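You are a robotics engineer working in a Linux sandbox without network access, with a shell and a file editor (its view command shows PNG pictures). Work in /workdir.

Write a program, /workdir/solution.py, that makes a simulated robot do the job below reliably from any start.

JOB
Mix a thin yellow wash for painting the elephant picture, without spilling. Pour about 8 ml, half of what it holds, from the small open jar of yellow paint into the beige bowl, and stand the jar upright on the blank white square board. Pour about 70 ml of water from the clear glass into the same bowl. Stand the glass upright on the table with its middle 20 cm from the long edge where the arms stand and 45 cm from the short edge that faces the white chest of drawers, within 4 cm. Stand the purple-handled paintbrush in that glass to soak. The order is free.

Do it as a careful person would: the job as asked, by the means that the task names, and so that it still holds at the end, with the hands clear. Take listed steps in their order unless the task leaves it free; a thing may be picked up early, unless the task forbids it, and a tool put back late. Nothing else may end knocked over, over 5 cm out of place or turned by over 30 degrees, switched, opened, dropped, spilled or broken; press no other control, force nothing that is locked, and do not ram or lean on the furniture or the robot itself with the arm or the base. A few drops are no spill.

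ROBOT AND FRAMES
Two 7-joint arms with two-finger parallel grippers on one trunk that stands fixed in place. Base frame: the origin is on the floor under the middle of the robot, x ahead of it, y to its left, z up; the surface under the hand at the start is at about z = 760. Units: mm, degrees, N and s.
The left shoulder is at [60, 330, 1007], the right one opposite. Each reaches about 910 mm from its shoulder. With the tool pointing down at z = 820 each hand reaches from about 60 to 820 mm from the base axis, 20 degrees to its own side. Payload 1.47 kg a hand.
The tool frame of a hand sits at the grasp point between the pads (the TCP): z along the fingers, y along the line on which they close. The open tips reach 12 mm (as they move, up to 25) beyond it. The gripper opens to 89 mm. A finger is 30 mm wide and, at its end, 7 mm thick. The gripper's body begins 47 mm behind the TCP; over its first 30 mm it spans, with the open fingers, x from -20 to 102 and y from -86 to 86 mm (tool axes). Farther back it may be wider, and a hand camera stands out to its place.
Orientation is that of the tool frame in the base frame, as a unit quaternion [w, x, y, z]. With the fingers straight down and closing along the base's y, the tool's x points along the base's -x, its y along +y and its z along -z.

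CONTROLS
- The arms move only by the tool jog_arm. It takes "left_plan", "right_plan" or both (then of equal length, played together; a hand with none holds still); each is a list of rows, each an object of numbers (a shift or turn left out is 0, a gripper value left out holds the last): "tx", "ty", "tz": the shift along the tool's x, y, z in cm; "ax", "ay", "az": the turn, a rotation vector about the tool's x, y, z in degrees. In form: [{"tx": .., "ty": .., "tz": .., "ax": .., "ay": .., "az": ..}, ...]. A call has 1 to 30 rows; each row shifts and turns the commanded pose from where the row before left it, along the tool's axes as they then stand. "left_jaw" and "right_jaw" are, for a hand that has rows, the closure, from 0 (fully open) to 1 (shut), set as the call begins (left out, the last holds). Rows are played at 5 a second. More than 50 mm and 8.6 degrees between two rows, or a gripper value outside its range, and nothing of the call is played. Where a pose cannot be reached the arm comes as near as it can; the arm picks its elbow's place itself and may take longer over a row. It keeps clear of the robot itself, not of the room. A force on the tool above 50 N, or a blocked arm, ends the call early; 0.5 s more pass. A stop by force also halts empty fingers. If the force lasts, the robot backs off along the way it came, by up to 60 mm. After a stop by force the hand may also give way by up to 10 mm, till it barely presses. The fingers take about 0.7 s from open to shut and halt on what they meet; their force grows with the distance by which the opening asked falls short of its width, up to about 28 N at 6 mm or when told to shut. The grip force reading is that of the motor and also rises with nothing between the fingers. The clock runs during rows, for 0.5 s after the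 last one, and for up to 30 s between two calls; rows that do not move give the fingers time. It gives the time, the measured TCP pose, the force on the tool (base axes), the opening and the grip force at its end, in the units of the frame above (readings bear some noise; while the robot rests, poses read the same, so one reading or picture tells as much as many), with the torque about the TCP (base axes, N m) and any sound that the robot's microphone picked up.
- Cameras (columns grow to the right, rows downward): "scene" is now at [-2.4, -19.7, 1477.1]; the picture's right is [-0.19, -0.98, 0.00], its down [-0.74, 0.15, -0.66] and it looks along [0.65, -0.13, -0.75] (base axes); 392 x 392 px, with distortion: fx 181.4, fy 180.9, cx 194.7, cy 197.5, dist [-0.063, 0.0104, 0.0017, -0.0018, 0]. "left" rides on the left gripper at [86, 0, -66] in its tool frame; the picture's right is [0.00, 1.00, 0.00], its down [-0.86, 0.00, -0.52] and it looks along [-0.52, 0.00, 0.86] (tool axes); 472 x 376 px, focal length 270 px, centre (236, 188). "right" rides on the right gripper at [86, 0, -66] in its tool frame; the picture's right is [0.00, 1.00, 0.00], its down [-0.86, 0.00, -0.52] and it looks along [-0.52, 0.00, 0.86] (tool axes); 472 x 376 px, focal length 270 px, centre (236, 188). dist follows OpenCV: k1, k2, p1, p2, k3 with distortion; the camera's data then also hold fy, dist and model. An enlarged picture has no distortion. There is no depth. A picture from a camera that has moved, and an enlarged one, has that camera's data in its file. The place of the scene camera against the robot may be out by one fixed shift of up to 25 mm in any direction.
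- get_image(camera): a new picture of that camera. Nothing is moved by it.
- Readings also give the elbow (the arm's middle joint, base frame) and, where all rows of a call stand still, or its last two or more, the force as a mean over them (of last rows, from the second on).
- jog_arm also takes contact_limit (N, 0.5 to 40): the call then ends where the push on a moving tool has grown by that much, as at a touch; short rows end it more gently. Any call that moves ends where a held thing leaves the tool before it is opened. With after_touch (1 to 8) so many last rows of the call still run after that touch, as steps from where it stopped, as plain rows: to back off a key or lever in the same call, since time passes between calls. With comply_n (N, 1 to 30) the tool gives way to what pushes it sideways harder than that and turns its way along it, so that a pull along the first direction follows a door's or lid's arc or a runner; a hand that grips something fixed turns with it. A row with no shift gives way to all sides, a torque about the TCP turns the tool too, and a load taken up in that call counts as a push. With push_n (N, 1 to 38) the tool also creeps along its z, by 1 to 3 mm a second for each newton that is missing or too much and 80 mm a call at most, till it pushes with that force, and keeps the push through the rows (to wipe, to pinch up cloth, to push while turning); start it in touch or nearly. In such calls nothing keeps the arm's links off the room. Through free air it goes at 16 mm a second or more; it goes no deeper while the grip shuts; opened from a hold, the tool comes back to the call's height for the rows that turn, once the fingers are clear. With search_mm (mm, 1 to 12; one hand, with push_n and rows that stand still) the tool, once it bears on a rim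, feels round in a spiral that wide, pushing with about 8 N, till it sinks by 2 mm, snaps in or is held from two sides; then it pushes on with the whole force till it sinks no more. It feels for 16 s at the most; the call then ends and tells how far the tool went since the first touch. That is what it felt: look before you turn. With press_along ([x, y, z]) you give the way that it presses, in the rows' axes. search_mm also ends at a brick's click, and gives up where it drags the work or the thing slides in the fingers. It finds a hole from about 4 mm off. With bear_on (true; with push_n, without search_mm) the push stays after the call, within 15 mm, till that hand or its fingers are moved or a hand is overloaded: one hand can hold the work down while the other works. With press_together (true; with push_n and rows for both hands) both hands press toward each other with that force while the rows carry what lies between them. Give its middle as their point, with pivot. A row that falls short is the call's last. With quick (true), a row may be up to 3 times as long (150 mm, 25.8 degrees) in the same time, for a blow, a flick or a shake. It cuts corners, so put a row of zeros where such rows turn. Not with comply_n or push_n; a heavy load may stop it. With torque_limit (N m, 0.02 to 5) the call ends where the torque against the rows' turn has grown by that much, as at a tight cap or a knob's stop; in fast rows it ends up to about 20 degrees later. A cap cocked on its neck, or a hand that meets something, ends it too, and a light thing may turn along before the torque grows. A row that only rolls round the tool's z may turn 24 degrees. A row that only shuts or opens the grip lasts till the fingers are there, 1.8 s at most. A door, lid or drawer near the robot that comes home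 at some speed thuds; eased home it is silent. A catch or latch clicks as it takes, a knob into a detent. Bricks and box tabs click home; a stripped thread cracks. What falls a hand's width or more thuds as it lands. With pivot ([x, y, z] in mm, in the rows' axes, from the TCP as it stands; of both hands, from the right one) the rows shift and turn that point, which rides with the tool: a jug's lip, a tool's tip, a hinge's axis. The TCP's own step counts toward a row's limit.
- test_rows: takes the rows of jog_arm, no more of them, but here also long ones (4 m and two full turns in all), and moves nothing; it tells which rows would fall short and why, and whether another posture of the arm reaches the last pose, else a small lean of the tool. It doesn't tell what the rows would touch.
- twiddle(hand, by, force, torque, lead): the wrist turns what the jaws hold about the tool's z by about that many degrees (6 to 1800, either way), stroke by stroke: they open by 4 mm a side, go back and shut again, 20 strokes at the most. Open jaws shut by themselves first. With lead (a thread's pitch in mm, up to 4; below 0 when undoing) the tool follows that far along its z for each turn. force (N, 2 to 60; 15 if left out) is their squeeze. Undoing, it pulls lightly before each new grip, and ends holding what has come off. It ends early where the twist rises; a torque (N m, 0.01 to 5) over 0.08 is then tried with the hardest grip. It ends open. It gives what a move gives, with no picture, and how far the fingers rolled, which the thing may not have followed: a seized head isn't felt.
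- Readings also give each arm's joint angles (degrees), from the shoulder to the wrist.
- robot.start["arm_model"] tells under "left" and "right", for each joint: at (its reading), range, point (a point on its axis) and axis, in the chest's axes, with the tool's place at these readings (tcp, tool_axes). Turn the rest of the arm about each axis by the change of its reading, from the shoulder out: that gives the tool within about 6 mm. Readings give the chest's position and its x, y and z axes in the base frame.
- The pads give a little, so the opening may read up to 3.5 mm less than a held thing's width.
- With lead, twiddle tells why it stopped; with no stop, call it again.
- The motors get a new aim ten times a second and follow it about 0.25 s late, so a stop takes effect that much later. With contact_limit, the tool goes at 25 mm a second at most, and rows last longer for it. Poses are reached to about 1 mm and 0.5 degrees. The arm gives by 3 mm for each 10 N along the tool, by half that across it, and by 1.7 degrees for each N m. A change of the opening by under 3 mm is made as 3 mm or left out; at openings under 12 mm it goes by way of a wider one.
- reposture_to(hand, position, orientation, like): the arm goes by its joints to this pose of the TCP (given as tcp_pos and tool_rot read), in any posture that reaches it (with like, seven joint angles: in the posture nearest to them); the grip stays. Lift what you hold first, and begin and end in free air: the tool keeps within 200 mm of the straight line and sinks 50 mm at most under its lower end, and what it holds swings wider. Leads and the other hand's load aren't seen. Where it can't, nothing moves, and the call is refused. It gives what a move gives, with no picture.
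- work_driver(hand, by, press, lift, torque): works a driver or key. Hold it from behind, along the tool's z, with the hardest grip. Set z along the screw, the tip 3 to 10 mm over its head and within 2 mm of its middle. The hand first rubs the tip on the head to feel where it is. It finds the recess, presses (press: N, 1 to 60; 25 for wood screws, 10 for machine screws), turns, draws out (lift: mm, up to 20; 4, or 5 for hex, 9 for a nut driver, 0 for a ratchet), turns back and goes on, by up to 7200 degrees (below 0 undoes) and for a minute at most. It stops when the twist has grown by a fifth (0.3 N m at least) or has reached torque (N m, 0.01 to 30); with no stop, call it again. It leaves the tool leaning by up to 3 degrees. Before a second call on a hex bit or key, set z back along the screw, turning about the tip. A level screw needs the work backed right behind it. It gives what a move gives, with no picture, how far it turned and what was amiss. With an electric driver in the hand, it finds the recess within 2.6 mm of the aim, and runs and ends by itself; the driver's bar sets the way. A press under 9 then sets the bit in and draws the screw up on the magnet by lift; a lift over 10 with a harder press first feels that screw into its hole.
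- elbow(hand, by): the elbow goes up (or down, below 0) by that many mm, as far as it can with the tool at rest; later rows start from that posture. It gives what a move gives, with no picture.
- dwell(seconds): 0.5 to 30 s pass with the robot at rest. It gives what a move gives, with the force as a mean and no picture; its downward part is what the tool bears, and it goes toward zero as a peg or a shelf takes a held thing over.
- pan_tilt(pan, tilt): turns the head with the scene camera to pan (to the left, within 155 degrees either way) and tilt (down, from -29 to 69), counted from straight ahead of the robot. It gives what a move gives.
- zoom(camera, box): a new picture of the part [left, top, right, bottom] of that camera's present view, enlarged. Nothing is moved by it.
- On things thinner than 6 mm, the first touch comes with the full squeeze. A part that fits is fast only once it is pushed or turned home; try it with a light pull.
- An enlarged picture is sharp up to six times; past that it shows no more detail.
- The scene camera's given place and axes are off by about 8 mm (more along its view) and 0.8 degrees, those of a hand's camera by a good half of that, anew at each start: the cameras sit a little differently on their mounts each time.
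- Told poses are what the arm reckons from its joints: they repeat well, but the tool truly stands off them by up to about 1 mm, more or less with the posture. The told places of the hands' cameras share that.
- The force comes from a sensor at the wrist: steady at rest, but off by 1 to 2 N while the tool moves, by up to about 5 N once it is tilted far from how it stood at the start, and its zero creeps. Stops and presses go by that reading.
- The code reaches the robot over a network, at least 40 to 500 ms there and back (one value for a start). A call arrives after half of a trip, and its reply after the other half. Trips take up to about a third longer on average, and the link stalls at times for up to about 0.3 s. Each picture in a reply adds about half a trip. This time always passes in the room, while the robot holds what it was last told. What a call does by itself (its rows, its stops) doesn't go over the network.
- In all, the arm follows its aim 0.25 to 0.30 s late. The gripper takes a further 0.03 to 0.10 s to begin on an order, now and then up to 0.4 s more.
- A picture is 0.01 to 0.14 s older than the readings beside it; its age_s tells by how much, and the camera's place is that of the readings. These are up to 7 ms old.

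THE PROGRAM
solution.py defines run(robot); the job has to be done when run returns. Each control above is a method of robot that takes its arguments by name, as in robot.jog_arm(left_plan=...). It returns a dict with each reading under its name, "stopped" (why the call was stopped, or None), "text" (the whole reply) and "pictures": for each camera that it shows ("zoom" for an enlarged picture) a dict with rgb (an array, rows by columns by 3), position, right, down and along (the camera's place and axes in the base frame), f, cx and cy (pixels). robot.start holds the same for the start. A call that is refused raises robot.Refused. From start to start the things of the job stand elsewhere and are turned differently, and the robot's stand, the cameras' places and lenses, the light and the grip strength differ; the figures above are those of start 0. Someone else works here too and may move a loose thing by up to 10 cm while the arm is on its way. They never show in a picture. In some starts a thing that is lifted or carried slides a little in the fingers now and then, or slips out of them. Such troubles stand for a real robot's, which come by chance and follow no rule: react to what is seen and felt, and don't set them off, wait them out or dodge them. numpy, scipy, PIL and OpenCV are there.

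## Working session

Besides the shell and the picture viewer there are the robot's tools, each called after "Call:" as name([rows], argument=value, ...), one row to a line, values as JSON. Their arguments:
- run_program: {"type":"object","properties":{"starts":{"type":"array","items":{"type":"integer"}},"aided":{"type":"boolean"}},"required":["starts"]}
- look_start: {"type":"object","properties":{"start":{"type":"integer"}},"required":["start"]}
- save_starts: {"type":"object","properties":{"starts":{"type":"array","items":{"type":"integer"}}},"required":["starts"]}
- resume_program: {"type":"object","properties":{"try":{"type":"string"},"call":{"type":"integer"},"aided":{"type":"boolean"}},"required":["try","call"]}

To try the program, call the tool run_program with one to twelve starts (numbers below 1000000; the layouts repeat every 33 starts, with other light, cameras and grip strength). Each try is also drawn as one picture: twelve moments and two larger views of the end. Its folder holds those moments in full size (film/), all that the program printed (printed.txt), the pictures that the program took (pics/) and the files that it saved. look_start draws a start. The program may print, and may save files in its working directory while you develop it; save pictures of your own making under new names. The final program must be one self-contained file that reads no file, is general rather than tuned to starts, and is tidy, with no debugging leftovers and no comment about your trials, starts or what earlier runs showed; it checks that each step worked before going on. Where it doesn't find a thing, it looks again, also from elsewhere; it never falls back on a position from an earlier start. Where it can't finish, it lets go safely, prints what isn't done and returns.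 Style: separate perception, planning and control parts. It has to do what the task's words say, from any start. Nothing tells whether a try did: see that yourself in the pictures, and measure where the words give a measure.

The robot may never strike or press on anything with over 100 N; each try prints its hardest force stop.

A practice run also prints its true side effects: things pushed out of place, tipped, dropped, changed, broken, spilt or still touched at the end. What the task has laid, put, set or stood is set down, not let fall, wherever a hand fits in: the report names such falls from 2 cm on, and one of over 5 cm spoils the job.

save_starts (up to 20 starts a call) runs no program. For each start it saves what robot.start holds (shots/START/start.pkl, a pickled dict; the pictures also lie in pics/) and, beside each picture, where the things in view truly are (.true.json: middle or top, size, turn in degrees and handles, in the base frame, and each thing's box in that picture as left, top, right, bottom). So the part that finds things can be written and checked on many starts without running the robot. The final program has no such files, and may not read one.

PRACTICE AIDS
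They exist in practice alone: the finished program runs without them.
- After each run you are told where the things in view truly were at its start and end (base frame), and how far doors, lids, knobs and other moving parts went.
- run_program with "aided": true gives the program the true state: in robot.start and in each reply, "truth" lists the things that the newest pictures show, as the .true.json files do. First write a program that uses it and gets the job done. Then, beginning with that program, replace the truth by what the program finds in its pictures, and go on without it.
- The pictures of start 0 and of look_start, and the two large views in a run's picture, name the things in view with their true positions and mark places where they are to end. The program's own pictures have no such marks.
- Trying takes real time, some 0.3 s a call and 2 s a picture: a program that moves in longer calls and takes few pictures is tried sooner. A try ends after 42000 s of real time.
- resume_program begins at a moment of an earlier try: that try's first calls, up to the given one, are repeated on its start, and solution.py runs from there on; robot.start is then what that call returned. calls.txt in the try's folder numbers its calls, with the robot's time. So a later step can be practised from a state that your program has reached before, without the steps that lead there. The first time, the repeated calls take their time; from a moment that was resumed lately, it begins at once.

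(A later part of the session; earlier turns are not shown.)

```bash
cd /workdir; sed -n 1,420p solution.py
```

```text
"""Mixes a thin yellow wash: paint and water go into the bowl, the jar onto the board,
the glass to its place on the table and the brush into the glass.

Units are mm, degrees, N, s and ml. Poses are 4 x 4 matrices in the robot's base frame.
"""
import math
from contextlib import suppress
from dataclasses import dataclass, replace
from functools import lru_cache, partial, reduce

import cv2
import numpy as np
from scipy import ndimage
from scipy.optimize import brentq, least_squares
from scipy.spatial import cKDTree
from scipy.spatial.transform import Rotation

PAINT_WANTED, WATER_WANTED = 8.0, 70.0
GLASS_FROM_CORNER = (200.0, 450.0, 0.0)

TABLE = 760.0
UP = np.array([0.0, 0.0, 1.0])
SIDES = ("left", "right")


# ----------------------------------------------------------------------------------------
# Geometry
# ----------------------------------------------------------------------------------------

def unit(vector):
    vector = np.asarray(vector, float)
    return vector / np.linalg.norm(vector, axis=-1, keepdims=True)


def wrap(angle):
    return (angle + 180.0) % 360.0 - 180.0


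def heading(yaw):
    return np.array([math.cos(math.radians(yaw)), math.sin(math.radians(yaw)), 0.0])


def bearing(vector):
    return math.degrees(math.atan2(vector[1], vector[0]))


def lean(axis):
    """Angle between an axis and the vertical."""
    return math.degrees(math.acos(np.clip(unit(axis)[2], -1.0, 1.0)))


def apart(a, b):
    """Distance between two places as seen from above."""
    return float(np.hypot(a[0] - b[0], a[1] - b[1]))


def at_height(place, z):
    return np.array([place[0], place[1], z], float)


def pose(position=(0.0, 0.0, 0.0), axes=np.eye(3)):
    matrix = np.eye(4)
    matrix[:3, :3] = axes
    matrix[:3, 3] = position
    return matrix


def rotation(vector):
    return Rotation.from_rotvec(vector, degrees=True).as_matrix()


def rotation_vector(axes):
    return Rotation.from_matrix(axes).as_rotvec(degrees=True)


def tilted(position, yaw, tilt=0.0):
    """A frame whose x points along yaw and whose z is tipped that way from the vertical."""
    a, t = math.radians(yaw), math.radians(tilt)
    ca, sa, ct, st = math.cos(a), math.sin(a), math.cos(t), math.sin(t)
    return pose(position, [[ca * ct, -sa, ca * st], [sa * ct, ca, sa * st], [-st, 0.0, ct]])


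def hand_pose(position, yaw, pitch):
    """A tool pose with the fingers along yaw, pitch below the level, and the camera on top."""
    return tilted(position, yaw, pitch) @ pose(axes=[[0, 0, 1], [0, -1, 0], [1, 0, 0]])


def frame_along(position, z_axis, y_hint):
    z_axis = unit(z_axis)
    x_axis = unit(np.cross(y_hint, z_axis))
    return pose(position, np.column_stack([x_axis, np.cross(z_axis, x_axis), z_axis]))


def moved(matrix, shift):
    return pose(matrix[:3, 3] + shift, matrix[:3, :3])


def apply(matrix, points):
    return np.asarray(points, float) @ np.swapaxes(matrix[..., :3, :3], -1, -2) + (
        matrix[..., None, :3, 3] if matrix.ndim > 2 else matrix[:3, 3])


def gap(a, b):
    """Distance and angle between two poses, or between two stacks of poses."""
    cosine = (np.sum(a[..., :3, :3] * b[..., :3, :3], axis=(-1, -2)) - 1.0) / 2.0
    return (np.linalg.norm(a[..., :3, 3] - b[..., :3, 3], axis=-1),
            np.degrees(np.arccos(np.clip(cosine, -1.0, 1.0))))


def between(a, b, shares):
    """Poses at these shares of the straight way from a to b; a and b may be stacks."""
    turn = rotation_vector(np.swapaxes(a[..., :3, :3], -1, -2) @ b[..., :3, :3])
    poses = np.array([a] * len(shares))
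    for matrix, share in zip(poses, shares):
        matrix[..., :3, :3] = a[..., :3, :3] @ rotation(turn * share)
        matrix[..., :3, 3] += (b[..., :3, 3] - a[..., :3, 3]) * share
    return poses


def circle(centre, axis, radius, count=72):
    angles = np.linspace(0.0, 2.0 * math.pi, count, endpoint=False)
    flat = np.column_stack([np.cos(angles), np.sin(angles), np.zeros(count)])
    hint = (0.0, 1.0, 0.0) if abs(unit(axis)[1]) < 0.9 else (1.0, 0.0, 0.0)
    return apply(frame_along(centre, axis, hint), radius * flat)

# ----------------------------------------------------------------------------------------
# Perception: cameras
# ----------------------------------------------------------------------------------------

NOMINAL_MOUNT = pose((86.0, 0.0, -65.5), unit([[0, 1, 0], [-0.856, 0, -0.517], [-0.517, 0, 0.856]]).T)
FULL_OPENING = 89.0


def camera_frame(raw):
    axes = np.column_stack([raw["right"], raw["down"], raw["along"]])
    return pose(raw["position"], Rotation.from_matrix(axes).as_matrix())


def sample(image, pixels):
    """Interpolated image values at these pixels; NaN outside the image."""
    pixels = np.asarray(pixels, np.float32)
    flat = np.nan_to_num(pixels.reshape(-1, 2), nan=-9.0).clip(-9.0, 9999.0)
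    grid = np.resize(flat, (len(flat) // 1024 + 1, 1024, 2))
    values = cv2.remap(image, grid, None, cv2.INTER_LINEAR, borderValue=(math.nan,) * 4)
    return values.reshape((-1,) + image.shape[2:])[:len(flat)].reshape(pixels.shape[:-1] + image.shape[2:])


def fingertip(opening):
    """How far the fingertips reach beyond the TCP."""
    return float(np.interp(opening, [0.0, 22.0, 32.0, 50.0, 70.0, 89.0], [25.3, 25.0, 24.0, 22.0, 18.0, 12.0]))


class Lens:
    """A hand camera: where it truly sits on its gripper, and what it takes for white."""

    def __init__(self, raw, tool):
        self.bias = raw["position"] - (tool @ NOMINAL_MOUNT)[:3, 3]
        self.mount = NOMINAL_MOUNT
        self.focal = raw["f"]
        self.size = np.array(raw["rgb"].shape[1::-1], float)
        self.centre = np.array([raw["cx"], raw["cy"]]) - 0.5
        self.white = np.ones(3, np.float32)

    def pixels(self, mount, points):
        local = apply(np.linalg.inv(mount), points)
        return self.centre + self.focal * local[..., :2] / local[..., 2:]

    def finger_edges(self, mount):
        """Pixels on the outline of the open fingers, and the outward direction at each."""
        places, normals = [], []
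        for side in (-1.0, 1.0):
            for start, end, inside, count in (
                    ((-10.0, 44.2, 11.67), (10.0, 44.2, 11.67), (0.0, 44.2, 0.0), 10),
                    ((-14.23, 44.2, 5.0), (-14.23, 44.2, -17.0), (0.0, 44.2, 0.0), 10),
                    ((16.22, 50.78, 7.0), (16.22, 50.78, -2.0), (16.22, 44.2, 0.0), 6),
                    ((16.22, 47.28, 10.3), (16.22, 49.58, 10.3), (16.22, 44.2, 0.0), 3)):
                points = np.vstack([np.linspace(start, end, count), inside]) * (1.0, side, 1.0)
                pixels = self.pixels(mount, points)
                normal = unit(pixels[-2] - pixels[0])[::-1] * (1.0, -1.0)
                places.append(pixels[:-1])
                normals.append(np.tile(normal * np.sign(normal @ (pixels[0] - pixels[-1])), (count, 1)))
        return np.vstack(places), np.vstack(normals)

    def calibrate(self, raws):
        """Fits the mount to the dark, open fingers and the white point to the brightest pale areas."""
        stack = np.array([raw["rgb"] for raw in raws], np.float32)
        colours = stack[:, ::4, ::4].reshape(-1, 3)
        colours = colours[(colours.max(axis=1) < 245) & (colours.min(axis=1) > 0.75 * colours.max(axis=1))]
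        white = np.median(colours[colours.min(axis=1) >= np.percentile(colours.min(axis=1), 50)], axis=0)
        self.white = (white / white.mean()).astype(np.float32)
        brightest = stack.max(axis=(0, 3))

        def mount_for(offset):
            return NOMINAL_MOUNT @ pose(offset[:3], rotation(offset[3:]))

        background = (cv2.GaussianBlur(brightest, (0, 0), 1.0) > 70).astype(np.float32)
        steps = np.arange(-30.0, 31.0, 1.5)
        shifts = np.stack(np.meshgrid(steps, steps), axis=-1).reshape(-1, 1, 2)
        trials = []
        for depth in np.arange(-15.0, 15.1, 1.5):
            places, normals = self.finger_edges(mount_for([0, 0, depth, 0, 0, 0]))
            scores = np.nansum(sample(background, places + 2.5 * normals + shifts)
                               - sample(background, places - 2.5 * normals + shifts), axis=1)
            trials.append((scores.max(), *(-0.4 * shifts[scores.argmax(), 0]), depth))
        offset = np.r_[max(trials)[1:], 0.0, 0.0, 0.0]
        for reach in (6.0, 4.0, 3.0):
            places, normals = self.finger_edges(mount_for(offset))
            profiles = sample(brightest, places[:, None] + np.arange(-reach, reach + 0.1, 0.25)[:, None] * normals[:, None])
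            dark, light = np.median(profiles[:, :4], axis=1), np.median(profiles[:, -4:], axis=1)
            shares = np.clip((profiles - dark[:, None]) / np.maximum(light - dark, 1.0)[:, None], 0.0, 1.0)
            edges = places + normals * (reach - 0.25 * (shares.sum(axis=1, keepdims=True) - 0.5))
            good = light - dark > 35
            if good.sum() < 30:
                return

            def misfit(trial):
                across = np.sum((self.finger_edges(mount_for(trial))[0] - edges) * normals, axis=1)
                return np.r_[across[good] / 0.25, trial[:3] / 4.0, trial[3:] / 0.35]

            offset = least_squares(misfit, offset, loss="soft_l1").x
        self.mount = mount_for(offset)


class Picture:
    """A hand camera's picture, in colour measures that hold under any light; the fingers are NaN."""

    def __init__(self, raw, lens, opening):
        self.tool = moved(camera_frame(raw), -lens.bias) @ np.linalg.inv(NOMINAL_MOUNT)
        self.frame = self.tool @ lens.mount
        self.eye = self.frame[:3, 3]
        self.focal = raw["f"]
        self.centre = np.array([raw["cx"], raw["cy"]]) - 0.5
        logs = np.log(raw["rgb"].astype(np.float32) / lens.white + 12.0)
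        fingers = np.zeros(logs.shape[:2], np.uint8)
        for side in (-1.0, 1.0):
            corners = [(x, side * (opening / 2.0 + y), z) for x in (-16.0, 17.0) for y, z in (
                (-1.0, fingertip(opening) + 1.0), (9.0, fingertip(opening) + 1.0), (-1.0, -35.0), (40.0, -35.0))]
            outline = self.project(apply(self.tool, corners)).clip(-20000, 20000)
            cv2.fillConvexPoly(fingers, cv2.convexHull(outline.astype(np.int32)), 1)
        self.light_with_fingers = logs.mean(axis=2)
        logs[fingers > 0] = np.nan
        red, green, blue = cv2.split(logs)
        self.colour = cv2.merge([(red + green + blue) / 3.0, red - green, (red + green) / 2.0 - blue])
        self.light, self.redness, self.yellowness = np.moveaxis(self.colour, 2, 0)

    def project(self, points):
        local = apply(np.linalg.inv(self.frame), np.reshape(points, (-1, 3))).reshape(np.shape(points))
        return self.centre + self.focal * local[..., :2] / np.maximum(local[..., 2:], 1e-3)

    def rays(self, pixels):
        flat = (np.asarray(pixels, float) - self.centre) / self.focal
        return np.concatenate([flat, np.ones_like(flat[..., :1])], axis=-1) @ self.frame[:3, :3].T

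    def on_plane(self, pixels, point, normal=UP):
        rays = self.rays(pixels)
        return self.eye + rays * (((point - self.eye) @ normal) / (rays @ normal))[..., None]

    def at(self, image, points):
        """The image's values at these points of the room, worked out in parts to save memory."""
        parts = np.array_split(points, min(len(points), np.size(points) // 200000 + 1))
        return np.concatenate([sample(image, self.project(part)) for part in parts])

    def grain(self, point):
        """The size of a pixel at this point."""
        return float(np.linalg.norm(point - self.eye) / self.focal)

# ----------------------------------------------------------------------------------------
# Perception: the things on the table
# ----------------------------------------------------------------------------------------

BOWL_RADIUS, BOWL_HEIGHT = 59.0, 41.0
BOARD_SIDE, BOARD_HEIGHT = 152.0, 5.0
JAR_RADIUS, JAR_HEIGHT = 16.0, 38.0
GLASS_RADIUS, GLASS_HEIGHT = 34.5, 85.0
BRUSH_LENGTH, HANDLE_LENGTH = 189.0, 150.0
STAND_FRONT = 190.0


class TopView:
    """A level square of the room, onto which pictures are laid."""

    def __init__(self, centre, reach, step):
        offsets = np.arange(-reach, reach + step / 2.0, step)
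        x, y = np.meshgrid(offsets, offsets, indexing="ij")
        self.points = (np.dstack([x, y, np.zeros_like(x)]) + centre).astype(np.float32)
        self.step = step

    def colours(self, pictures):
        return (picture.at(picture.colour, self.points) for picture in pictures)

    @staticmethod
    def mean(layers):
        total = count = np.float32(0.0)
        for layer in layers:
            total, count = total + np.nan_to_num(layer), count + np.isfinite(layer)
        return np.where(count > 0, total / np.maximum(count, 1.0), np.nan).astype(np.float32)

    def edges(self, pictures):
        """Edge directions as doubled-angle vectors, of length one for a clear edge."""
        def directions(colour):
            weighted = cv2.GaussianBlur(colour * np.float32([1.0, 3.0, 1.5]), (5, 5), 0.8)
            gx, gy = np.gradient(weighted, axis=(0, 1))
            xx, yy, xy = (np.sum(a * b, axis=2) for a, b in ((gx, gx), (gy, gy), (gx, gy)))
            return np.dstack([xx - yy, 2.0 * xy]) / (xx + yy + 0.02 ** 2)[..., None]

        return np.nan_to_num(self.mean(map(directions, self.colours(pictures))))

    def trace(self, layers, outline, weights):
        """For each place, the weighted mean of the layers along an outline around it."""
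        cells = np.round(outline[:, :2] / self.step).astype(int)
        half = np.abs(cells).max()
        kernel = np.zeros((2 * half + 1, 2 * half + 1, weights.shape[1]), np.float32)
        np.add.at(kernel, tuple((cells + half).T), weights / len(cells))
        return sum(cv2.filter2D(layers[..., i], -1, kernel[..., i], borderType=cv2.BORDER_CONSTANT)
                   for i in range(weights.shape[1]))

    def match(self, edges, outline, normals):
        """For each place, the share of an outline around it that lies on edges of its direction."""
        angles = 2.0 * np.arctan2(normals[:, 1], normals[:, 0])
        return self.trace(edges, outline, np.column_stack([np.cos(angles), np.sin(angles)]))

    def share(self, mask, radius):
        """For each place, the share of a disc around it that lies in the mask."""
        size = 2 * int(radius / self.step) + 1
        disc = cv2.getStructuringElement(cv2.MORPH_ELLIPSE, (size, size)).astype(np.float32)
        return cv2.filter2D(mask.astype(np.float32), -1, disc / disc.sum(), borderType=cv2.BORDER_CONSTANT)

    def peaks(self, scores, least, count=1):
        """The best places beyond the robot's own stand, best first."""
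        tops = (scores >= ndimage.maximum_filter(scores, 15)) & (scores >= least) & (self.points[..., 0] > STAND_FRONT)
        places = []
        for place in self.points[tops][np.argsort(-scores[tops])]:
            if len(places) < count and all(apart(place, other) > 30.0 for other in places):
                places.append(place.astype(float))
        return places


def is_wood(colour):
    return (colour[..., 1] > 0.115) & (colour[..., 1] < 0.3) & (colour[..., 2] > 0.2) & (colour[..., 2] < 0.6)


def is_yellow(colour):
    return (colour[..., 2] > 0.65) & (colour[..., 1] > -0.1) & (colour[..., 1] < 0.42 * colour[..., 2])


def is_brown(colour):
    return (colour[..., 1] > 0.35) & (colour[..., 2] > 0.6)


def is_purple(colour):
    return (colour[..., 1] > 0.12) & (colour[..., 1] - 2.0 * colour[..., 2] > 0.3) & (colour[..., 2] < 0.0)


def raised_points(pictures):
    """Points that stand above the table, and their colours, from pictures taken a short way apart."""
    def texture(picture):
        light = picture.light + picture.yellowness / 2.0
        detail = cv2.GaussianBlur(light, (3, 3), 0.7) - cv2.blur(np.nan_to_num(light, nan=4.0), (9, 9))
        return np.where(np.isfinite(light), np.tanh(detail / 0.15), np.nan).astype(np.float32)

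    first, others = pictures[0], pictures[1:]
    reference, textures = texture(first), [texture(picture) for picture in others]
    rows, columns = reference.shape
    corners = np.float32([[0, 0], [columns, 0], [columns, rows], [0, rows]])
    heights = np.arange(-21.0, 190.0, 3.0)
    costs = np.empty((len(heights), rows, columns), np.float32)
    for height, cost in zip(heights, costs):
        plane = first.on_plane(corners, (TABLE + height) * UP)
        squares = np.zeros_like(reference)
        for picture, image in zip(others, textures):
            warp = cv2.getPerspectiveTransform(corners, np.float32(picture.project(plane)))
            squares += (reference - cv2.warpPerspective(
                image, warp, (columns, rows), flags=cv2.INTER_LINEAR | cv2.WARP_INVERSE_MAP, borderValue=math.nan)) ** 2
        cost[:] = cv2.blur(np.nan_to_num(squares, nan=2.0), (5, 5))
    lowest = costs.min(axis=0)
    best = heights[(costs == lowest).argmax(axis=0)]
    rival = reduce(np.minimum, (np.where(np.abs(height - best) > 20.0, cost, np.inf) for height, cost in zip(heights, costs)))
    contrast = cv2.blur(np.nan_to_num(reference) ** 2, (5, 5))
    sure = (lowest < 0.4 * rival - 0.002) & (lowest < 0.5 * contrast) & (np.abs(reference) > 0.08)
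    level = sure & (np.abs(best) < 15.0)
    best -= np.median(best[level]) if level.sum() > 200 else 0.0
    sure &= (best >= 12.0) & (costs[np.abs(heights) < 15.0].max(axis=0) < 1.9)
    points = first.on_plane(np.argwhere(sure)[:, ::-1], (TABLE + best[sure])[:, None] * UP)
    crowded = cKDTree(points).query_ball_point(points, 9.0, return_length=True) >= 12
    return points[crowded], first.colour[sure][crowded]


def without_slivers(points):
    """Drops raised points that float in thin groups of their own, which come from mismatched edges."""
    cells = ((points[:, :2] - points[:, :2].min(axis=0)) // 8.0).astype(int)
    grid = np.zeros(cells.max(axis=0) + 1, bool)
    grid[tuple(cells.T)] = True
    labels = ndimage.label(grid, np.ones((3, 3)))[0][tuple(cells.T)]
    groups = (points[labels == label] for label in np.unique(labels))
    return np.vstack([group for group in groups if group[:, 2].min() < TABLE + 25.0
                      or len(group) > 2 and np.linalg.eigvalsh(np.cov(group[:, :2].T))[0] > 3.5 ** 2])


def fit_edge(along, across):
    """Slope and offset of the straight line that most of these samples lie on, or None."""
    if len(along) < 40:
        return None
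    slopes = np.radians(np.arange(-12.0, 12.1, 0.5))
    offsets = across - slopes[:, None] * along
    votes = (np.abs(offsets[:, :, None] - offsets[:, None, ::4]) < 4.0).sum(axis=1)
    slope, seed = np.unravel_index(votes.argmax(), votes.shape)
    near = np.abs(offsets[slope] - offsets[slope, 4 * seed]) < 4.0
    return np.polyfit(along[near], across[near], 1) if near.sum() >= 40 else None


def find_table_corner(pictures, centre):
    """The corner of the near long edge and the right short edge; x points across the table, y along it."""
    view = TopView(at_height(centre, TABLE), 600.0, 3.0)
    colour = view.mean(view.colours(pictures))
    labels, count = ndimage.label(ndimage.binary_opening(is_wood(colour), iterations=2))
    if not count:
        return None
    wood = labels == np.argmax(np.bincount(labels.ravel())[1:]) + 1
    lines = []
    for axis in (0, 1):
```

```bash
cd /workdir; sed -n 420,880p solution.py
```

```text
    for axis in (0, 1):
        mask, seen, points = (np.swapaxes(a, 0, axis) for a in (wood, np.isfinite(colour[..., 0]), view.points))
        first, lanes = mask.argmax(axis=0), np.arange(mask.shape[1])
        border = points[first, lanes][(first > 4) & seen[first - 4, lanes]]
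        lines.append(fit_edge(border[:, 1 - axis], border[:, axis] - view.step / 2.0))
    if lines[0] is None or lines[1] is None or abs(lines[0][0] + lines[1][0]) > 0.06:
        return None
    corner = np.linalg.solve([[1.0, -lines[0][0]], [-lines[1][0], 1.0]], [lines[0][1], lines[1][1]])
    return tilted(at_height(corner, TABLE), -math.degrees(math.atan(lines[0][0])))


def find_bowl(pictures, centre, reach):
    """The middle of the bowl's rim: a ring of its size with a warm colour inside."""
    view = TopView(at_height(centre, TABLE + BOWL_HEIGHT), reach + BOWL_RADIUS, 1.5)
    colour = view.mean(view.colours(pictures))
    beige = (colour[..., 2] > 0.06) & (colour[..., 1] < 0.45 * colour[..., 2] + 0.01)
    rim = circle(np.zeros(3), UP, BOWL_RADIUS, 360)
    found = view.peaks(view.match(view.edges(pictures), rim, rim) * (view.share(beige, BOWL_RADIUS) > 0.25), 0.3)
    return found[0] if found else None


def find_board(pictures, centre, reach):
    """The middle of the blank board's top: a square of its size, seen on three sides at least, and plain white inside."""
    view = TopView(at_height(centre, TABLE + BOARD_HEIGHT), reach + BOARD_SIDE, 2.5)
    marks = np.fmin.reduce([np.max([colour[..., 1] / 0.09, colour[..., 2] / 0.16, colour[..., 2] / -0.3], axis=0)
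                            for colour in view.colours(pictures)])
    plain = view.share(marks > 1.0, 0.42 * BOARD_SIDE) < 0.16
    edges, in_view = view.edges(pictures), np.isfinite(marks)[..., None].astype(np.float32)
    side = np.column_stack([np.full(60, 0.5), np.linspace(-0.5, 0.5, 60), np.zeros(60)]) * BOARD_SIDE

    def side_score(yaw):
        line = apply(tilted(np.zeros(3), yaw), side)
        seen = view.trace(in_view, line, np.ones((len(line), 1)))
        return view.match(edges, line, np.tile(heading(yaw), (len(line), 1))) / np.maximum(seen, 0.5)

    scores = (np.average(np.sort([side_score(yaw + quarter) for quarter in (0, 90, 180, 270)], axis=0),
                         axis=0, weights=(2.0, 6.0, 1.0, 1.0)) for yaw in np.arange(0.0, 90.0, 2.5))
    found = view.peaks(reduce(np.maximum, scores) * plain, 0.46)
    return found[0] if found else None


def find_jar(points, colours):
    """The middle of the jar's mouth: a small yellow cluster at its height."""
    yellow = points[is_yellow(colours) & (np.abs(points[:, 2] - TABLE - JAR_HEIGHT + 4.0) < 11.0)]
    if not len(yellow):
        return None
    tree = cKDTree(yellow[:, :2])
    inner, outer = (tree.query_ball_point(yellow[:, :2], radius, return_length=True) for radius in (28.0, 60.0))
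    scores = inner - 4 * (outer - inner)
    if scores.max() < 15:
        return None
    cluster = yellow[tree.query_ball_point(yellow[scores.argmax(), :2], 28.0)]
    return at_height(np.percentile(cluster, [5, 95], axis=0).mean(axis=0), TABLE + JAR_HEIGHT)


def find_glasses(pictures, centre, reach):
    """Places where the glass's rim may be, best first: thin dark rings of its size, cooler in colour inside."""
    view = TopView(at_height(centre, TABLE + GLASS_HEIGHT), reach + GLASS_RADIUS, 1.5)
    outline, weights = circle(np.zeros(3), UP, 1.0, 200), np.ones((200, 1))
    scores = []
    for colour in view.colours(pictures):
        light, redness = np.nan_to_num(colour[..., 0]), np.nan_to_num(colour[..., 1:2])
        lines = np.minimum(cv2.morphologyEx(light, cv2.MORPH_BLACKHAT, np.ones((5, 5))) / 0.12, light > 0)[..., None]
        rim, inner, outer = (view.trace(lines, (GLASS_RADIUS + shift) * outline, weights) for shift in (0, -5, 5))
        coolness = view.trace(redness, 50.0 * outline, weights) - view.trace(redness, 15.0 * outline, weights)
        score = ndimage.maximum_filter(rim - (inner + outer) / 2.0, 5) + np.clip(5.0 * coolness, 0.0, 0.15)
        scores.append(np.where(light > 0, score, np.nan))
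    return view.peaks(np.nan_to_num(view.mean(scores)), 0.3, 4)


def find_handle(pictures, plane, reach, least_seen=0.6):
    """The ends of the brush's purple handle on this plane, the thick end last."""
    grid = TopView(np.zeros(3), reach + HANDLE_LENGTH / 2.0, 0.3 + reach / 500.0).points.reshape(-1, 3)
    points = apply(plane, grid)
    flat = grid[np.any([is_purple(picture.at(picture.colour, points)) for picture in pictures], axis=0), :2]
    cells = 2.0 * np.unique(np.round(flat / 2.0), axis=0)
    if len(cells) < 50:
        return None
    lines = []
    for yaw in np.arange(0.0, 180.0, 1.0):
        across = np.sort(cells @ heading(yaw)[:2])
        counts = np.searchsorted(across, across + 5.0) - np.arange(len(across))
        lines.append((counts.max(), yaw, across[counts.argmax()] + 2.5))
    _, yaw, offset = max(lines)
    flat = flat[np.abs(flat @ heading(yaw)[:2] - offset) < 6.0]
    along = flat @ heading(yaw + 90.0)[:2]
    marks = np.unique(np.round(along))
    first = marks[np.argmax(np.searchsorted(marks, marks + HANDLE_LENGTH + 12.0) - np.arange(len(marks)))]
    flat = flat[(along > first - 1.0) & (along < first + HANDLE_LENGTH + 13.0)]
    middle = flat.mean(axis=0)
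    direction = np.linalg.svd(flat - middle, full_matrices=False)[2][0]
    along = (flat - middle) @ direction
    ends = np.array(sorted((along.min(), along.max()), key=abs, reverse=True))
    if len(np.unique(np.round(along / 5.0))) * 5.0 < least_seen * HANDLE_LENGTH:
        return None
    return apply(plane, np.column_stack([middle + ends[:, None] * direction, np.zeros(2)]))

# ----------------------------------------------------------------------------------------
# Perception: close measurements of the glass, the jar, the paint and the brush
# ----------------------------------------------------------------------------------------

GLASS_DEPTH, GLASS_MOUTH_RADIUS, GLASS_TAPER = 76.0, 33.9, 0.062
HELD_LEEWAY = (4.0, 4.0, 6.0)
WATER_INDEX = 1.33
JAR_MOUTH_RADIUS = 9.25
BOWL_FLOOR = 8.0
POOL_DEPTH_TO_WIDTH = 0.088


def glass_inner_radius(depth):
    return GLASS_MOUTH_RADIUS - GLASS_TAPER * depth


def ridge(before, on, after):
    """How much darker or lighter a line is than both of its sides."""
    return np.nan_to_num(np.maximum(np.minimum(before, after) - on, on - np.maximum(before, after)))


def trace_ring(picture, ring, reach):
    """Where a thin line runs near this ring: pixels, directions across the line, and which were found."""
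    pixels = picture.project(ring)
    across = unit(np.roll(pixels, -1, axis=0) - np.roll(pixels, 1, axis=0))[:, ::-1] * (1.0, -1.0)
    grain = picture.grain(ring.mean(axis=0))
    offsets = np.linspace(-reach, reach, 61) / grain
    width = max(2.0, 1.6 / grain)
    smooth = cv2.GaussianBlur(picture.light_with_fingers, (5, 5), 0.8)
    depth = ridge(*(sample(smooth, pixels[:, None] + (offsets + shift)[:, None] * across[:, None])
                    for shift in (-width, 0.0, width))) * np.exp(-0.5 * (offsets * grain / reach) ** 2)
    best = depth.argmax(axis=1)
    found = (depth.max(axis=1) > 0.025) & (best > 0) & (best < len(offsets) - 1)
    return pixels + offsets[best, None] * across, across, found


def fit_rim(picture, guess, leeway):
    """Shifts a frame at the middle of the glass's rim onto the picture; also gives the share of the rim seen."""
    ring = circle(guess[:3, 3], guess[:3, 2], GLASS_RADIUS, 120)
    grain = picture.grain(guess[:3, 3])

    def distances(shift, pixels, across, found):
        return np.sum((picture.project(ring + shift) - pixels) * across, axis=1)[found] * grain

    shift = np.zeros(3)
    for reach in (6.0, 4.0, 2.0, 1.5):
        trace = trace_ring(picture, ring + shift, reach)
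        shift = least_squares(lambda trial: np.r_[distances(trial, *trace) * 4.0 / reach, trial / leeway],
                              shift, loss="cauchy").x
    return moved(guess, shift), float(np.sum(np.abs(distances(shift, *trace)) < 0.6) / len(ring))


def find_held_rim(picture, expected):
    """A rough frame for the glass's rim: the expected one if it fits, else wherever it has slid to between the fingers."""
    rim, seen = fit_rim(picture, expected, HELD_LEEWAY)
    if seen > 0.58 and gap(rim, expected)[0] < 6.0:
        return rim
    light = cv2.GaussianBlur(picture.light_with_fingers, (0, 0), 1.0)
    shifts = np.mgrid[-20:21, 0:1, -34:9].reshape(3, -1).T
    trials = []
    for tilt in np.arange(-24.0, 25.0, 3.0):
        ring = circle(np.zeros(3), tilted(np.zeros(3), 0.0, tilt)[:3, 2], 1.0, 90)
        lines = ridge(*(picture.at(light, apply(expected, shifts[:, None] + (GLASS_RADIUS + shift) * ring))
                        for shift in (-1.6, 0.0, 1.6)))
        scores = np.tanh(np.maximum(lines, 0.0) / 0.25).mean(axis=1) - abs(tilt) / 300.0
        trials.append((scores.max(), tilt, *shifts[scores.argmax()]))
    _, tilt, *shift = max(trials)
    return expected @ tilted(shift, 0.0, tilt)


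def fit_water(picture, rim):
    """The middle of the water's bluish surface below this rim, and how clear its edge is."""
    warmth = cv2.GaussianBlur(picture.redness + 0.5 * picture.yellowness + 0.15 * picture.light, (5, 5), 0.8)
    flat = circle(np.zeros(3), UP, 1.0, 60).astype(np.float32)
    middle = rim[:3, 3] - 44.0 * rim[:3, 2]
    for step, across, down in ((1.0, 12, 26), (0.25, 5, 8)):
        middles = middle + step * np.mgrid[-across:across + 1, -across:across + 1, -down:down + 1].reshape(3, -1).T
        radii = np.float32(glass_inner_radius(np.linalg.norm(middles - rim[:3, 3], axis=1)))[:, None, None]
        inside, outside = (picture.at(warmth, np.float32(middles)[:, None] + (radii + shift) * flat) for shift in (-0.8, 0.8))
        scores = np.nan_to_num(np.clip(outside - inside, -0.12, 0.12)).mean(axis=1) / 0.12
        middle = middles[scores.argmax()]
    return middle, float(scores.max())


def measure_glass(picture, guess, leeway):
    """From a picture taken above it: a frame at the glass's rim and the water's level below it, or None."""
    glass = guess
    for _ in range(2):
        rim, seen = fit_rim(picture, glass, leeway)
        water, clearness = fit_water(picture, rim)
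        glass = frame_along(rim[:3, 3], rim[:3, 3] - water, guess[:3, 1])
    if seen < 0.5 or clearness < 0.45:
        return None
    return glass, float(np.linalg.norm(glass[:3, 3] - water))


def refracted(points, eye, surface):
    """Where points under a level water surface seem to be from the eye."""
    depths = np.maximum(surface - points[:, 2], 0.0)
    spans, share = np.linalg.norm((points - eye)[:, :2], axis=1), 1.0 / WATER_INDEX
    for _ in range(3):
        slopes = spans / (eye[2] - surface + depths * share)
        share = 1.0 / np.sqrt(WATER_INDEX ** 2 + (WATER_INDEX ** 2 - 1.0) * slopes ** 2)
    return points + np.outer(depths * (1.0 - share), UP)


def fit_turn(picture, guess, level):
    """The held glass's frame, turned between the fingers until the far edge of its floor fits; the guess if none shows."""
    light = cv2.GaussianBlur(picture.light_with_fingers, (0, 0), 0.8)
    arc = np.array([heading(yaw) for yaw in np.linspace(-80.0, 80.0, 41)])
    radius = glass_inner_radius(GLASS_DEPTH) + 0.5

    def score(rim):
        surface = apply(rim, -level * UP)[2]
        edges = (apply(rim, (radius + shift) * arc - GLASS_DEPTH * UP) for shift in (-1.3, 0.0, 1.3))
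        line = ridge(*(picture.at(light, refracted(edge, picture.eye, surface)) for edge in edges))
        return np.tanh(np.maximum(line, 0.0) / 0.1).mean()

    back, middle, forward = (fit_rim(picture, guess @ tilted(np.zeros(3), 0.0, turn), HELD_LEEWAY)[0]
                             for turn in (-10.0, 0.0, 10.0))
    shares = np.linspace(0.0, 1.0, 21)
    best = max([*between(middle, back, shares), *between(middle, forward, shares)], key=score)
    return best if score(best) > 0.2 else guess


def patches(mask, least):
    """The pixels of each connected patch of a mask, with its holes filled."""
    labels, _ = ndimage.label(ndimage.binary_fill_holes(mask))
    sizes = np.bincount(labels.ravel())
    return [np.argwhere(labels == label)[:, ::-1] for label in np.flatnonzero(sizes >= least) if label]


def measure_jar(picture, guess, reach):
    """The middle of the jar's mouth, a brown disc in a yellow ring; its size tells how far away it is."""
    mouths = []
    for pixels in patches(ndimage.binary_opening(is_brown(picture.colour)), 20):
        middle = pixels.mean(axis=0)
        ray = unit(picture.rays(middle))
        spread = picture.on_plane(pixels, picture.eye + ray, ray)
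        wide, narrow = 2.0 * np.linalg.svd(spread - spread.mean(axis=0), compute_uv=False)[:2] / math.sqrt(len(pixels))
        mouth = picture.eye + ray * JAR_MOUTH_RADIUS / wide
        ring = picture.at(picture.colour, circle(mouth, ray, JAR_MOUTH_RADIUS + 1.8))
        off = mouth - guess
        if (narrow > 0.7 * wide and is_yellow(ring).mean() > 0.35 and np.linalg.norm(np.cross(off, ray)) < reach
                and abs(off @ ray) < 15.0 + 0.15 * np.linalg.norm(guess - picture.eye)):
            mouths.append(mouth)
    return min(mouths, key=lambda mouth: np.linalg.norm(mouth - guess), default=None)


def measure_paint(picture, bowl):
    """The paint in the bowl, from the area of its pool without the pale film around it."""
    view = TopView(at_height(bowl, TABLE + BOWL_FLOOR), 0.65 * BOWL_RADIUS, 0.4)
    colour = next(view.colours([picture]))
    yellow = is_yellow(colour)
    if yellow.sum() < 100:
        return 0.0
    thick = yellow & (colour[..., 2] > 0.83 * np.percentile(colour[yellow, 2], 70))
    area = max(map(len, patches(ndimage.binary_opening(thick, iterations=4), 1)), default=0) * view.step ** 2
    return area * POOL_DEPTH_TO_WIDTH * math.sqrt(4.0 * area / math.pi) / 1000.0


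def measure_held_brush(picture, expected):
    """The brush's frame, from a picture taken at its side while it can only have slid in its upright plane."""
    middle = apply(expected, (0.0, 0.0, BRUSH_LENGTH - HANDLE_LENGTH / 2.0))
    ends = find_handle([picture], frame_along(middle, expected[:3, 1], expected[:3, 2]), 50.0, 0.45)
    if ends is None:
        return None
    lower, upper = sorted(ends, key=lambda end: end @ expected[:3, 2])
    along = unit(upper - lower)
    return frame_along(lower - (BRUSH_LENGTH - HANDLE_LENGTH) * along, along, expected[:3, 1])


def measure_standing_brush(picture, glass):
    """From a picture taken above the glass: the yaw toward which the brush leans in it, or None."""
    ends = find_handle([picture], pose(glass), 70.0, 0.35)
    if ends is None:
        return None
    inner, outer = sorted(ends, key=partial(apart, glass))
    return bearing(outer - inner) if apart(inner, glass) < 0.75 * GLASS_RADIUS and apart(outer, glass) < 140.0 else None


def free_grips(picture, brush):
    """Distances from the lying brush's tip at which to take it, those with the plainest ground for the fingers first."""
    across, along = np.meshgrid(np.r_[-21:-7, 8:22], np.arange(-18, 19))

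    def cost(distance):
        ground = picture.at(picture.colour, apply(brush, np.dstack([0.0 * across, across, along + distance])))
        return np.nan_to_num(ground.std(axis=(0, 1)) @ (1.0, 3.0, 1.5), nan=1.0) + abs(distance - 135.0) / 200.0

    return sorted(np.arange(115.0, 156.0, 10.0), key=cost)

# ----------------------------------------------------------------------------------------
# Planning: the arms and the room
# ----------------------------------------------------------------------------------------

class Kinematics:
    """One arm's joints, worked out for many postures at once."""

    TURN_WEIGHT = 300.0

    def __init__(self, model, chest):
        self.zero = np.array(model["at"], float)
        self.low, self.high = np.array(model["range"], float).T
        self.points = apply(chest, model["point"])
        self.axes = unit(model["axis"]) @ chest[:3, :3].T
        self.tool = chest @ pose(model["tcp"], np.array(model["tool_axes"]).T)
        self.skews = np.array([np.cross(np.eye(3), axis) for axis in self.axes])
        self.shoulder = self.points[0]

    def forward(self, joints):
        """Tool poses, and a point on and the axis of each joint."""
        angles = np.radians(joints - self.zero)[..., None, None]
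        turns = np.eye(3) + np.sin(angles) * self.skews + (1 - np.cos(angles)) * (self.skews @ self.skews)
        chain = np.tile(np.eye(4), (len(joints), 1, 1))
        points, axes = np.empty((2, len(joints), 7, 3))
        for i, point in enumerate(self.points):
            points[:, i] = chain[:, :3, :3] @ point + chain[:, :3, 3]
            axes[:, i] = chain[:, :3, :3] @ self.axes[i]
            chain[:, :3, :3] = chain[:, :3, :3] @ turns[:, i]
            chain[:, :3, 3] = points[:, i] - chain[:, :3, :3] @ point
        return chain @ self.tool, points, axes

    def bones(self, joints):
        """Points along the arm, from the shoulder to the hand, for postures in an array of any shape."""
        tools, points, _ = self.forward(joints.reshape(-1, 7))
        shoulder, elbow, wrist = points[:, 0], points[:, 3], points[:, 5]
        hand = apply(tools, [(0.0, 0.0, -240.0), (0.0, 0.0, -150.0), (30.0, 0.0, -60.0)])
        arm = np.concatenate([np.linspace(shoulder, elbow, 3, endpoint=False), np.linspace(elbow, wrist, 5)])
        return np.hstack([np.swapaxes(arm, 0, 1), hand]).reshape(joints.shape[:-1] + (-1, 3))

    def step(self, joints, goals, free=np.ones(7)):
        """Joints after the smallest change toward the goals, and how far off they were before."""
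        tools, points, axes = self.forward(joints)
        turn = np.radians(rotation_vector(goals[:, :3, :3] @ np.swapaxes(tools[:, :3, :3], 1, 2)))
        error = np.hstack([goals[:, :3, 3] - tools[:, :3, 3], turn * self.TURN_WEIGHT])
        columns = np.dstack([np.cross(axes, tools[:, None, :3, 3] - points), axes * self.TURN_WEIGHT])
        columns *= free[:, None]
        normal = np.swapaxes(columns, 1, 2) @ columns + 25.0 * np.eye(6)
        change = np.degrees(columns @ np.linalg.solve(normal, error[..., None]))[..., 0]
        change /= np.maximum(1.0, np.abs(change).max(axis=1, keepdims=True) / 15.0)
        return np.clip(joints + change, self.low + 1.0, self.high - 1.0), np.linalg.norm(error, axis=1)

    def postures(self, goals, swings=(0.0,)):
        """Distinct elbow-up postures that reach the goals, and the index of the goal of each."""
        seeds = [[0.0, 20.0, swing, 100.0, twist, 55.0, -twist] for swing in swings for twist in (0, -90, 90)]
        index = np.repeat(np.arange(len(goals)), len(seeds))
        joints = np.tile(seeds, (len(goals), 1))
        reach = goals[index, :3, 3] - 200.0 * goals[index, :3, 2] - self.shoulder
        joints[:, 0] = np.degrees(np.arctan2(reach[:, 1], reach[:, 0])) * np.sign(self.axes[0, 2])
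        for _ in range(35):
            joints, error = self.step(joints, goals[index], free=np.array([1, 1, 0, 1, 1, 1, 1.0]))
        good = error < 0.5
        _, first = np.unique(np.column_stack([index, np.round(joints / 5.0)])[good], axis=0, return_index=True)
        return joints[good][first], index[good][first]

    def strain(self, joints):
        """Zero for an easy posture, about one at a joint limit or a singular posture."""
        room = np.minimum(joints - self.low, self.high - joints).min(axis=1)
        swing = np.abs(np.sin(np.radians(joints[:, 1])) * np.sin(np.radians(joints[:, 2])))
        return (np.maximum(0.0, 1.0 - (room - 3.0) / 22.0) ** 2
                + np.maximum(0.0, 1.0 - (joints[:, 3] - 30.0) / 20.0) ** 2
                + 0.5 * np.maximum(0.0, 1.0 - np.abs(joints[:, 5]) / 30.0) ** 2
                + 0.3 * swing ** 2)

    def follow(self, joints, routes):
        """Plays straight legs through the routes' poses; gives the postures on the way and a cost."""
        start = self.forward(joints)[0]
        track, worst, travel = [joints], self.strain(joints), np.zeros(len(joints))
        for goal in np.swapaxes(routes, 0, 1):
            length, angle = gap(start, goal)
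            count = int(max(length.max() / 25.0, angle.max() / 5.0)) + 1
            for goals in between(start, goal, np.arange(1, count + 1) / count):
                for _ in range(3):
                    joints, error = self.step(joints, goals)
                stride = np.abs(joints - track[-1]).max(axis=1)
                haste = np.maximum(0.0, stride / 12.0 - 1.0)
                worst = np.maximum(worst, np.where(error > 5.0, np.inf, self.strain(joints) + haste))
                travel += stride
                track.append(joints)
            start = goal
        return np.swapaxes(track, 0, 1), 3.0 * worst + travel / 500.0


def box_points(xs, ys, zs, spacing):
    """Points on the faces of a box."""
    lines = [np.linspace(low, high, math.ceil(abs(high - low) / spacing) + 1) for low, high in (xs, ys, zs)]
    points = np.stack(np.meshgrid(*lines, indexing="ij"), axis=-1)
    faces = np.ones(points.shape[:3], bool)
    faces[1:-1, 1:-1, 1:-1] = False
    return points[faces]


@lru_cache
def gripper_points(opening):
    """The outside of the gripper, its camera and its wrist, in the tool's frame."""
    pad, tip = opening / 2.0, fingertip(opening)
    knuckle = max(pad + 42.0, 60.0)
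    finger = np.vstack([box_points((-15.0, 16.0), (pad, pad + 8.0), (tip - 15.0, tip), 11.0),
                        box_points((-15.0, 16.0), (pad, pad + 20.0), (tip - 45.0, tip - 30.0), 16.0)])
    return np.vstack([finger, finger * (1.0, -1.0, 1.0),
                      box_points((-20.0, 20.0), (-knuckle, knuckle), (-77.0, -47.0), 21.0),
                      box_points((40.0, 102.0), (-45.0, 45.0), (-95.0, -47.0), 24.0),
                      box_points((-38.0, 38.0), (-60.0, 60.0), (-150.0, -95.0), 28.0),
                      box_points((-45.0, 45.0), (-45.0, 45.0), (-280.0, -175.0), 35.0)])


class Relief:
    """The heights of all that stands on the table, grown by a margin."""

    STEP, ORIGIN, CELLS = 4.0, np.array([0.0, -1000.0]), np.array([350, 500])

    def __init__(self, points, margin):
        heights = np.zeros(self.CELLS, np.float32)
        np.maximum.at(heights, self.cells(points), points[:, 2])
        offsets = self.STEP * np.arange(-(margin // self.STEP), margin // self.STEP + 1)
        squares = margin ** 2 - offsets ** 2 - offsets[:, None] ** 2
        grown = ndimage.grey_dilation(heights, footprint=squares >= 0, structure=np.sqrt(np.abs(squares)))
        self.heights = np.maximum(grown, TABLE + 2.0)

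    def cells(self, points):
        cells = np.clip(np.rint((points[..., :2] - self.ORIGIN) / self.STEP), 0, self.CELLS - 1).astype(int)
        return cells[..., 0], cells[..., 1]

    def shortfall(self, tools, shape):
        """How far each of these poses has to rise for a shape, given in its frame, to be clear."""
        points = apply(np.array(tools), shape)
        return np.maximum(0.0, (self.heights[self.cells(points)] - points[..., 2]).max(axis=-1))


class Room:
    """What is known of the table: the places of the job's things, and raised points for all else."""

    RADII = {"jar": JAR_RADIUS, "glass": GLASS_RADIUS + 2.0, "bowl": BOWL_RADIUS + 2.0}

    def __init__(self):
        self.clutter = np.empty((0, 3))
        self.places = {}
        self.glass_goal = None
        self.water = None
        self.brush_grips = []
        self.brush_yaw = None

    def forget(self, places, radius, top):
        """Drops the raised points around these places, which belong to one of the job's things."""
        distances = cKDTree(np.array(places)[:, :2]).query(self.clutter[:, :2])[0]
        self.clutter = self.clutter[(distances > radius) | (self.clutter[:, 2] > top)]

    def set_clutter(self, points):
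        self.clutter = points
        for name, radius in self.RADII.items():
            if name in self.places:
                self.forget([self.places[name]], radius + 15.0, self.places[name][2] + 15.0)

    def points(self, without):
        discs = [circle(self.places[name], UP, ring, 100) for name, radius in self.RADII.items()
                 if name in self.places and name not in without for ring in np.arange(radius, 0.0, -4.0)]
        if self.brush_yaw is not None and "glass" in self.places:
            foot = tilted(self.places["glass"] - GLASS_DEPTH * UP - 22.0 * heading(self.brush_yaw), self.brush_yaw, 35.0)
            discs.append(apply(foot, np.outer(np.arange(100.0, BRUSH_LENGTH, 3.0), UP)))
        return np.vstack([self.clutter, *discs])

# ----------------------------------------------------------------------------------------
# Planning: grasps, pours and routes
# ----------------------------------------------------------------------------------------
```

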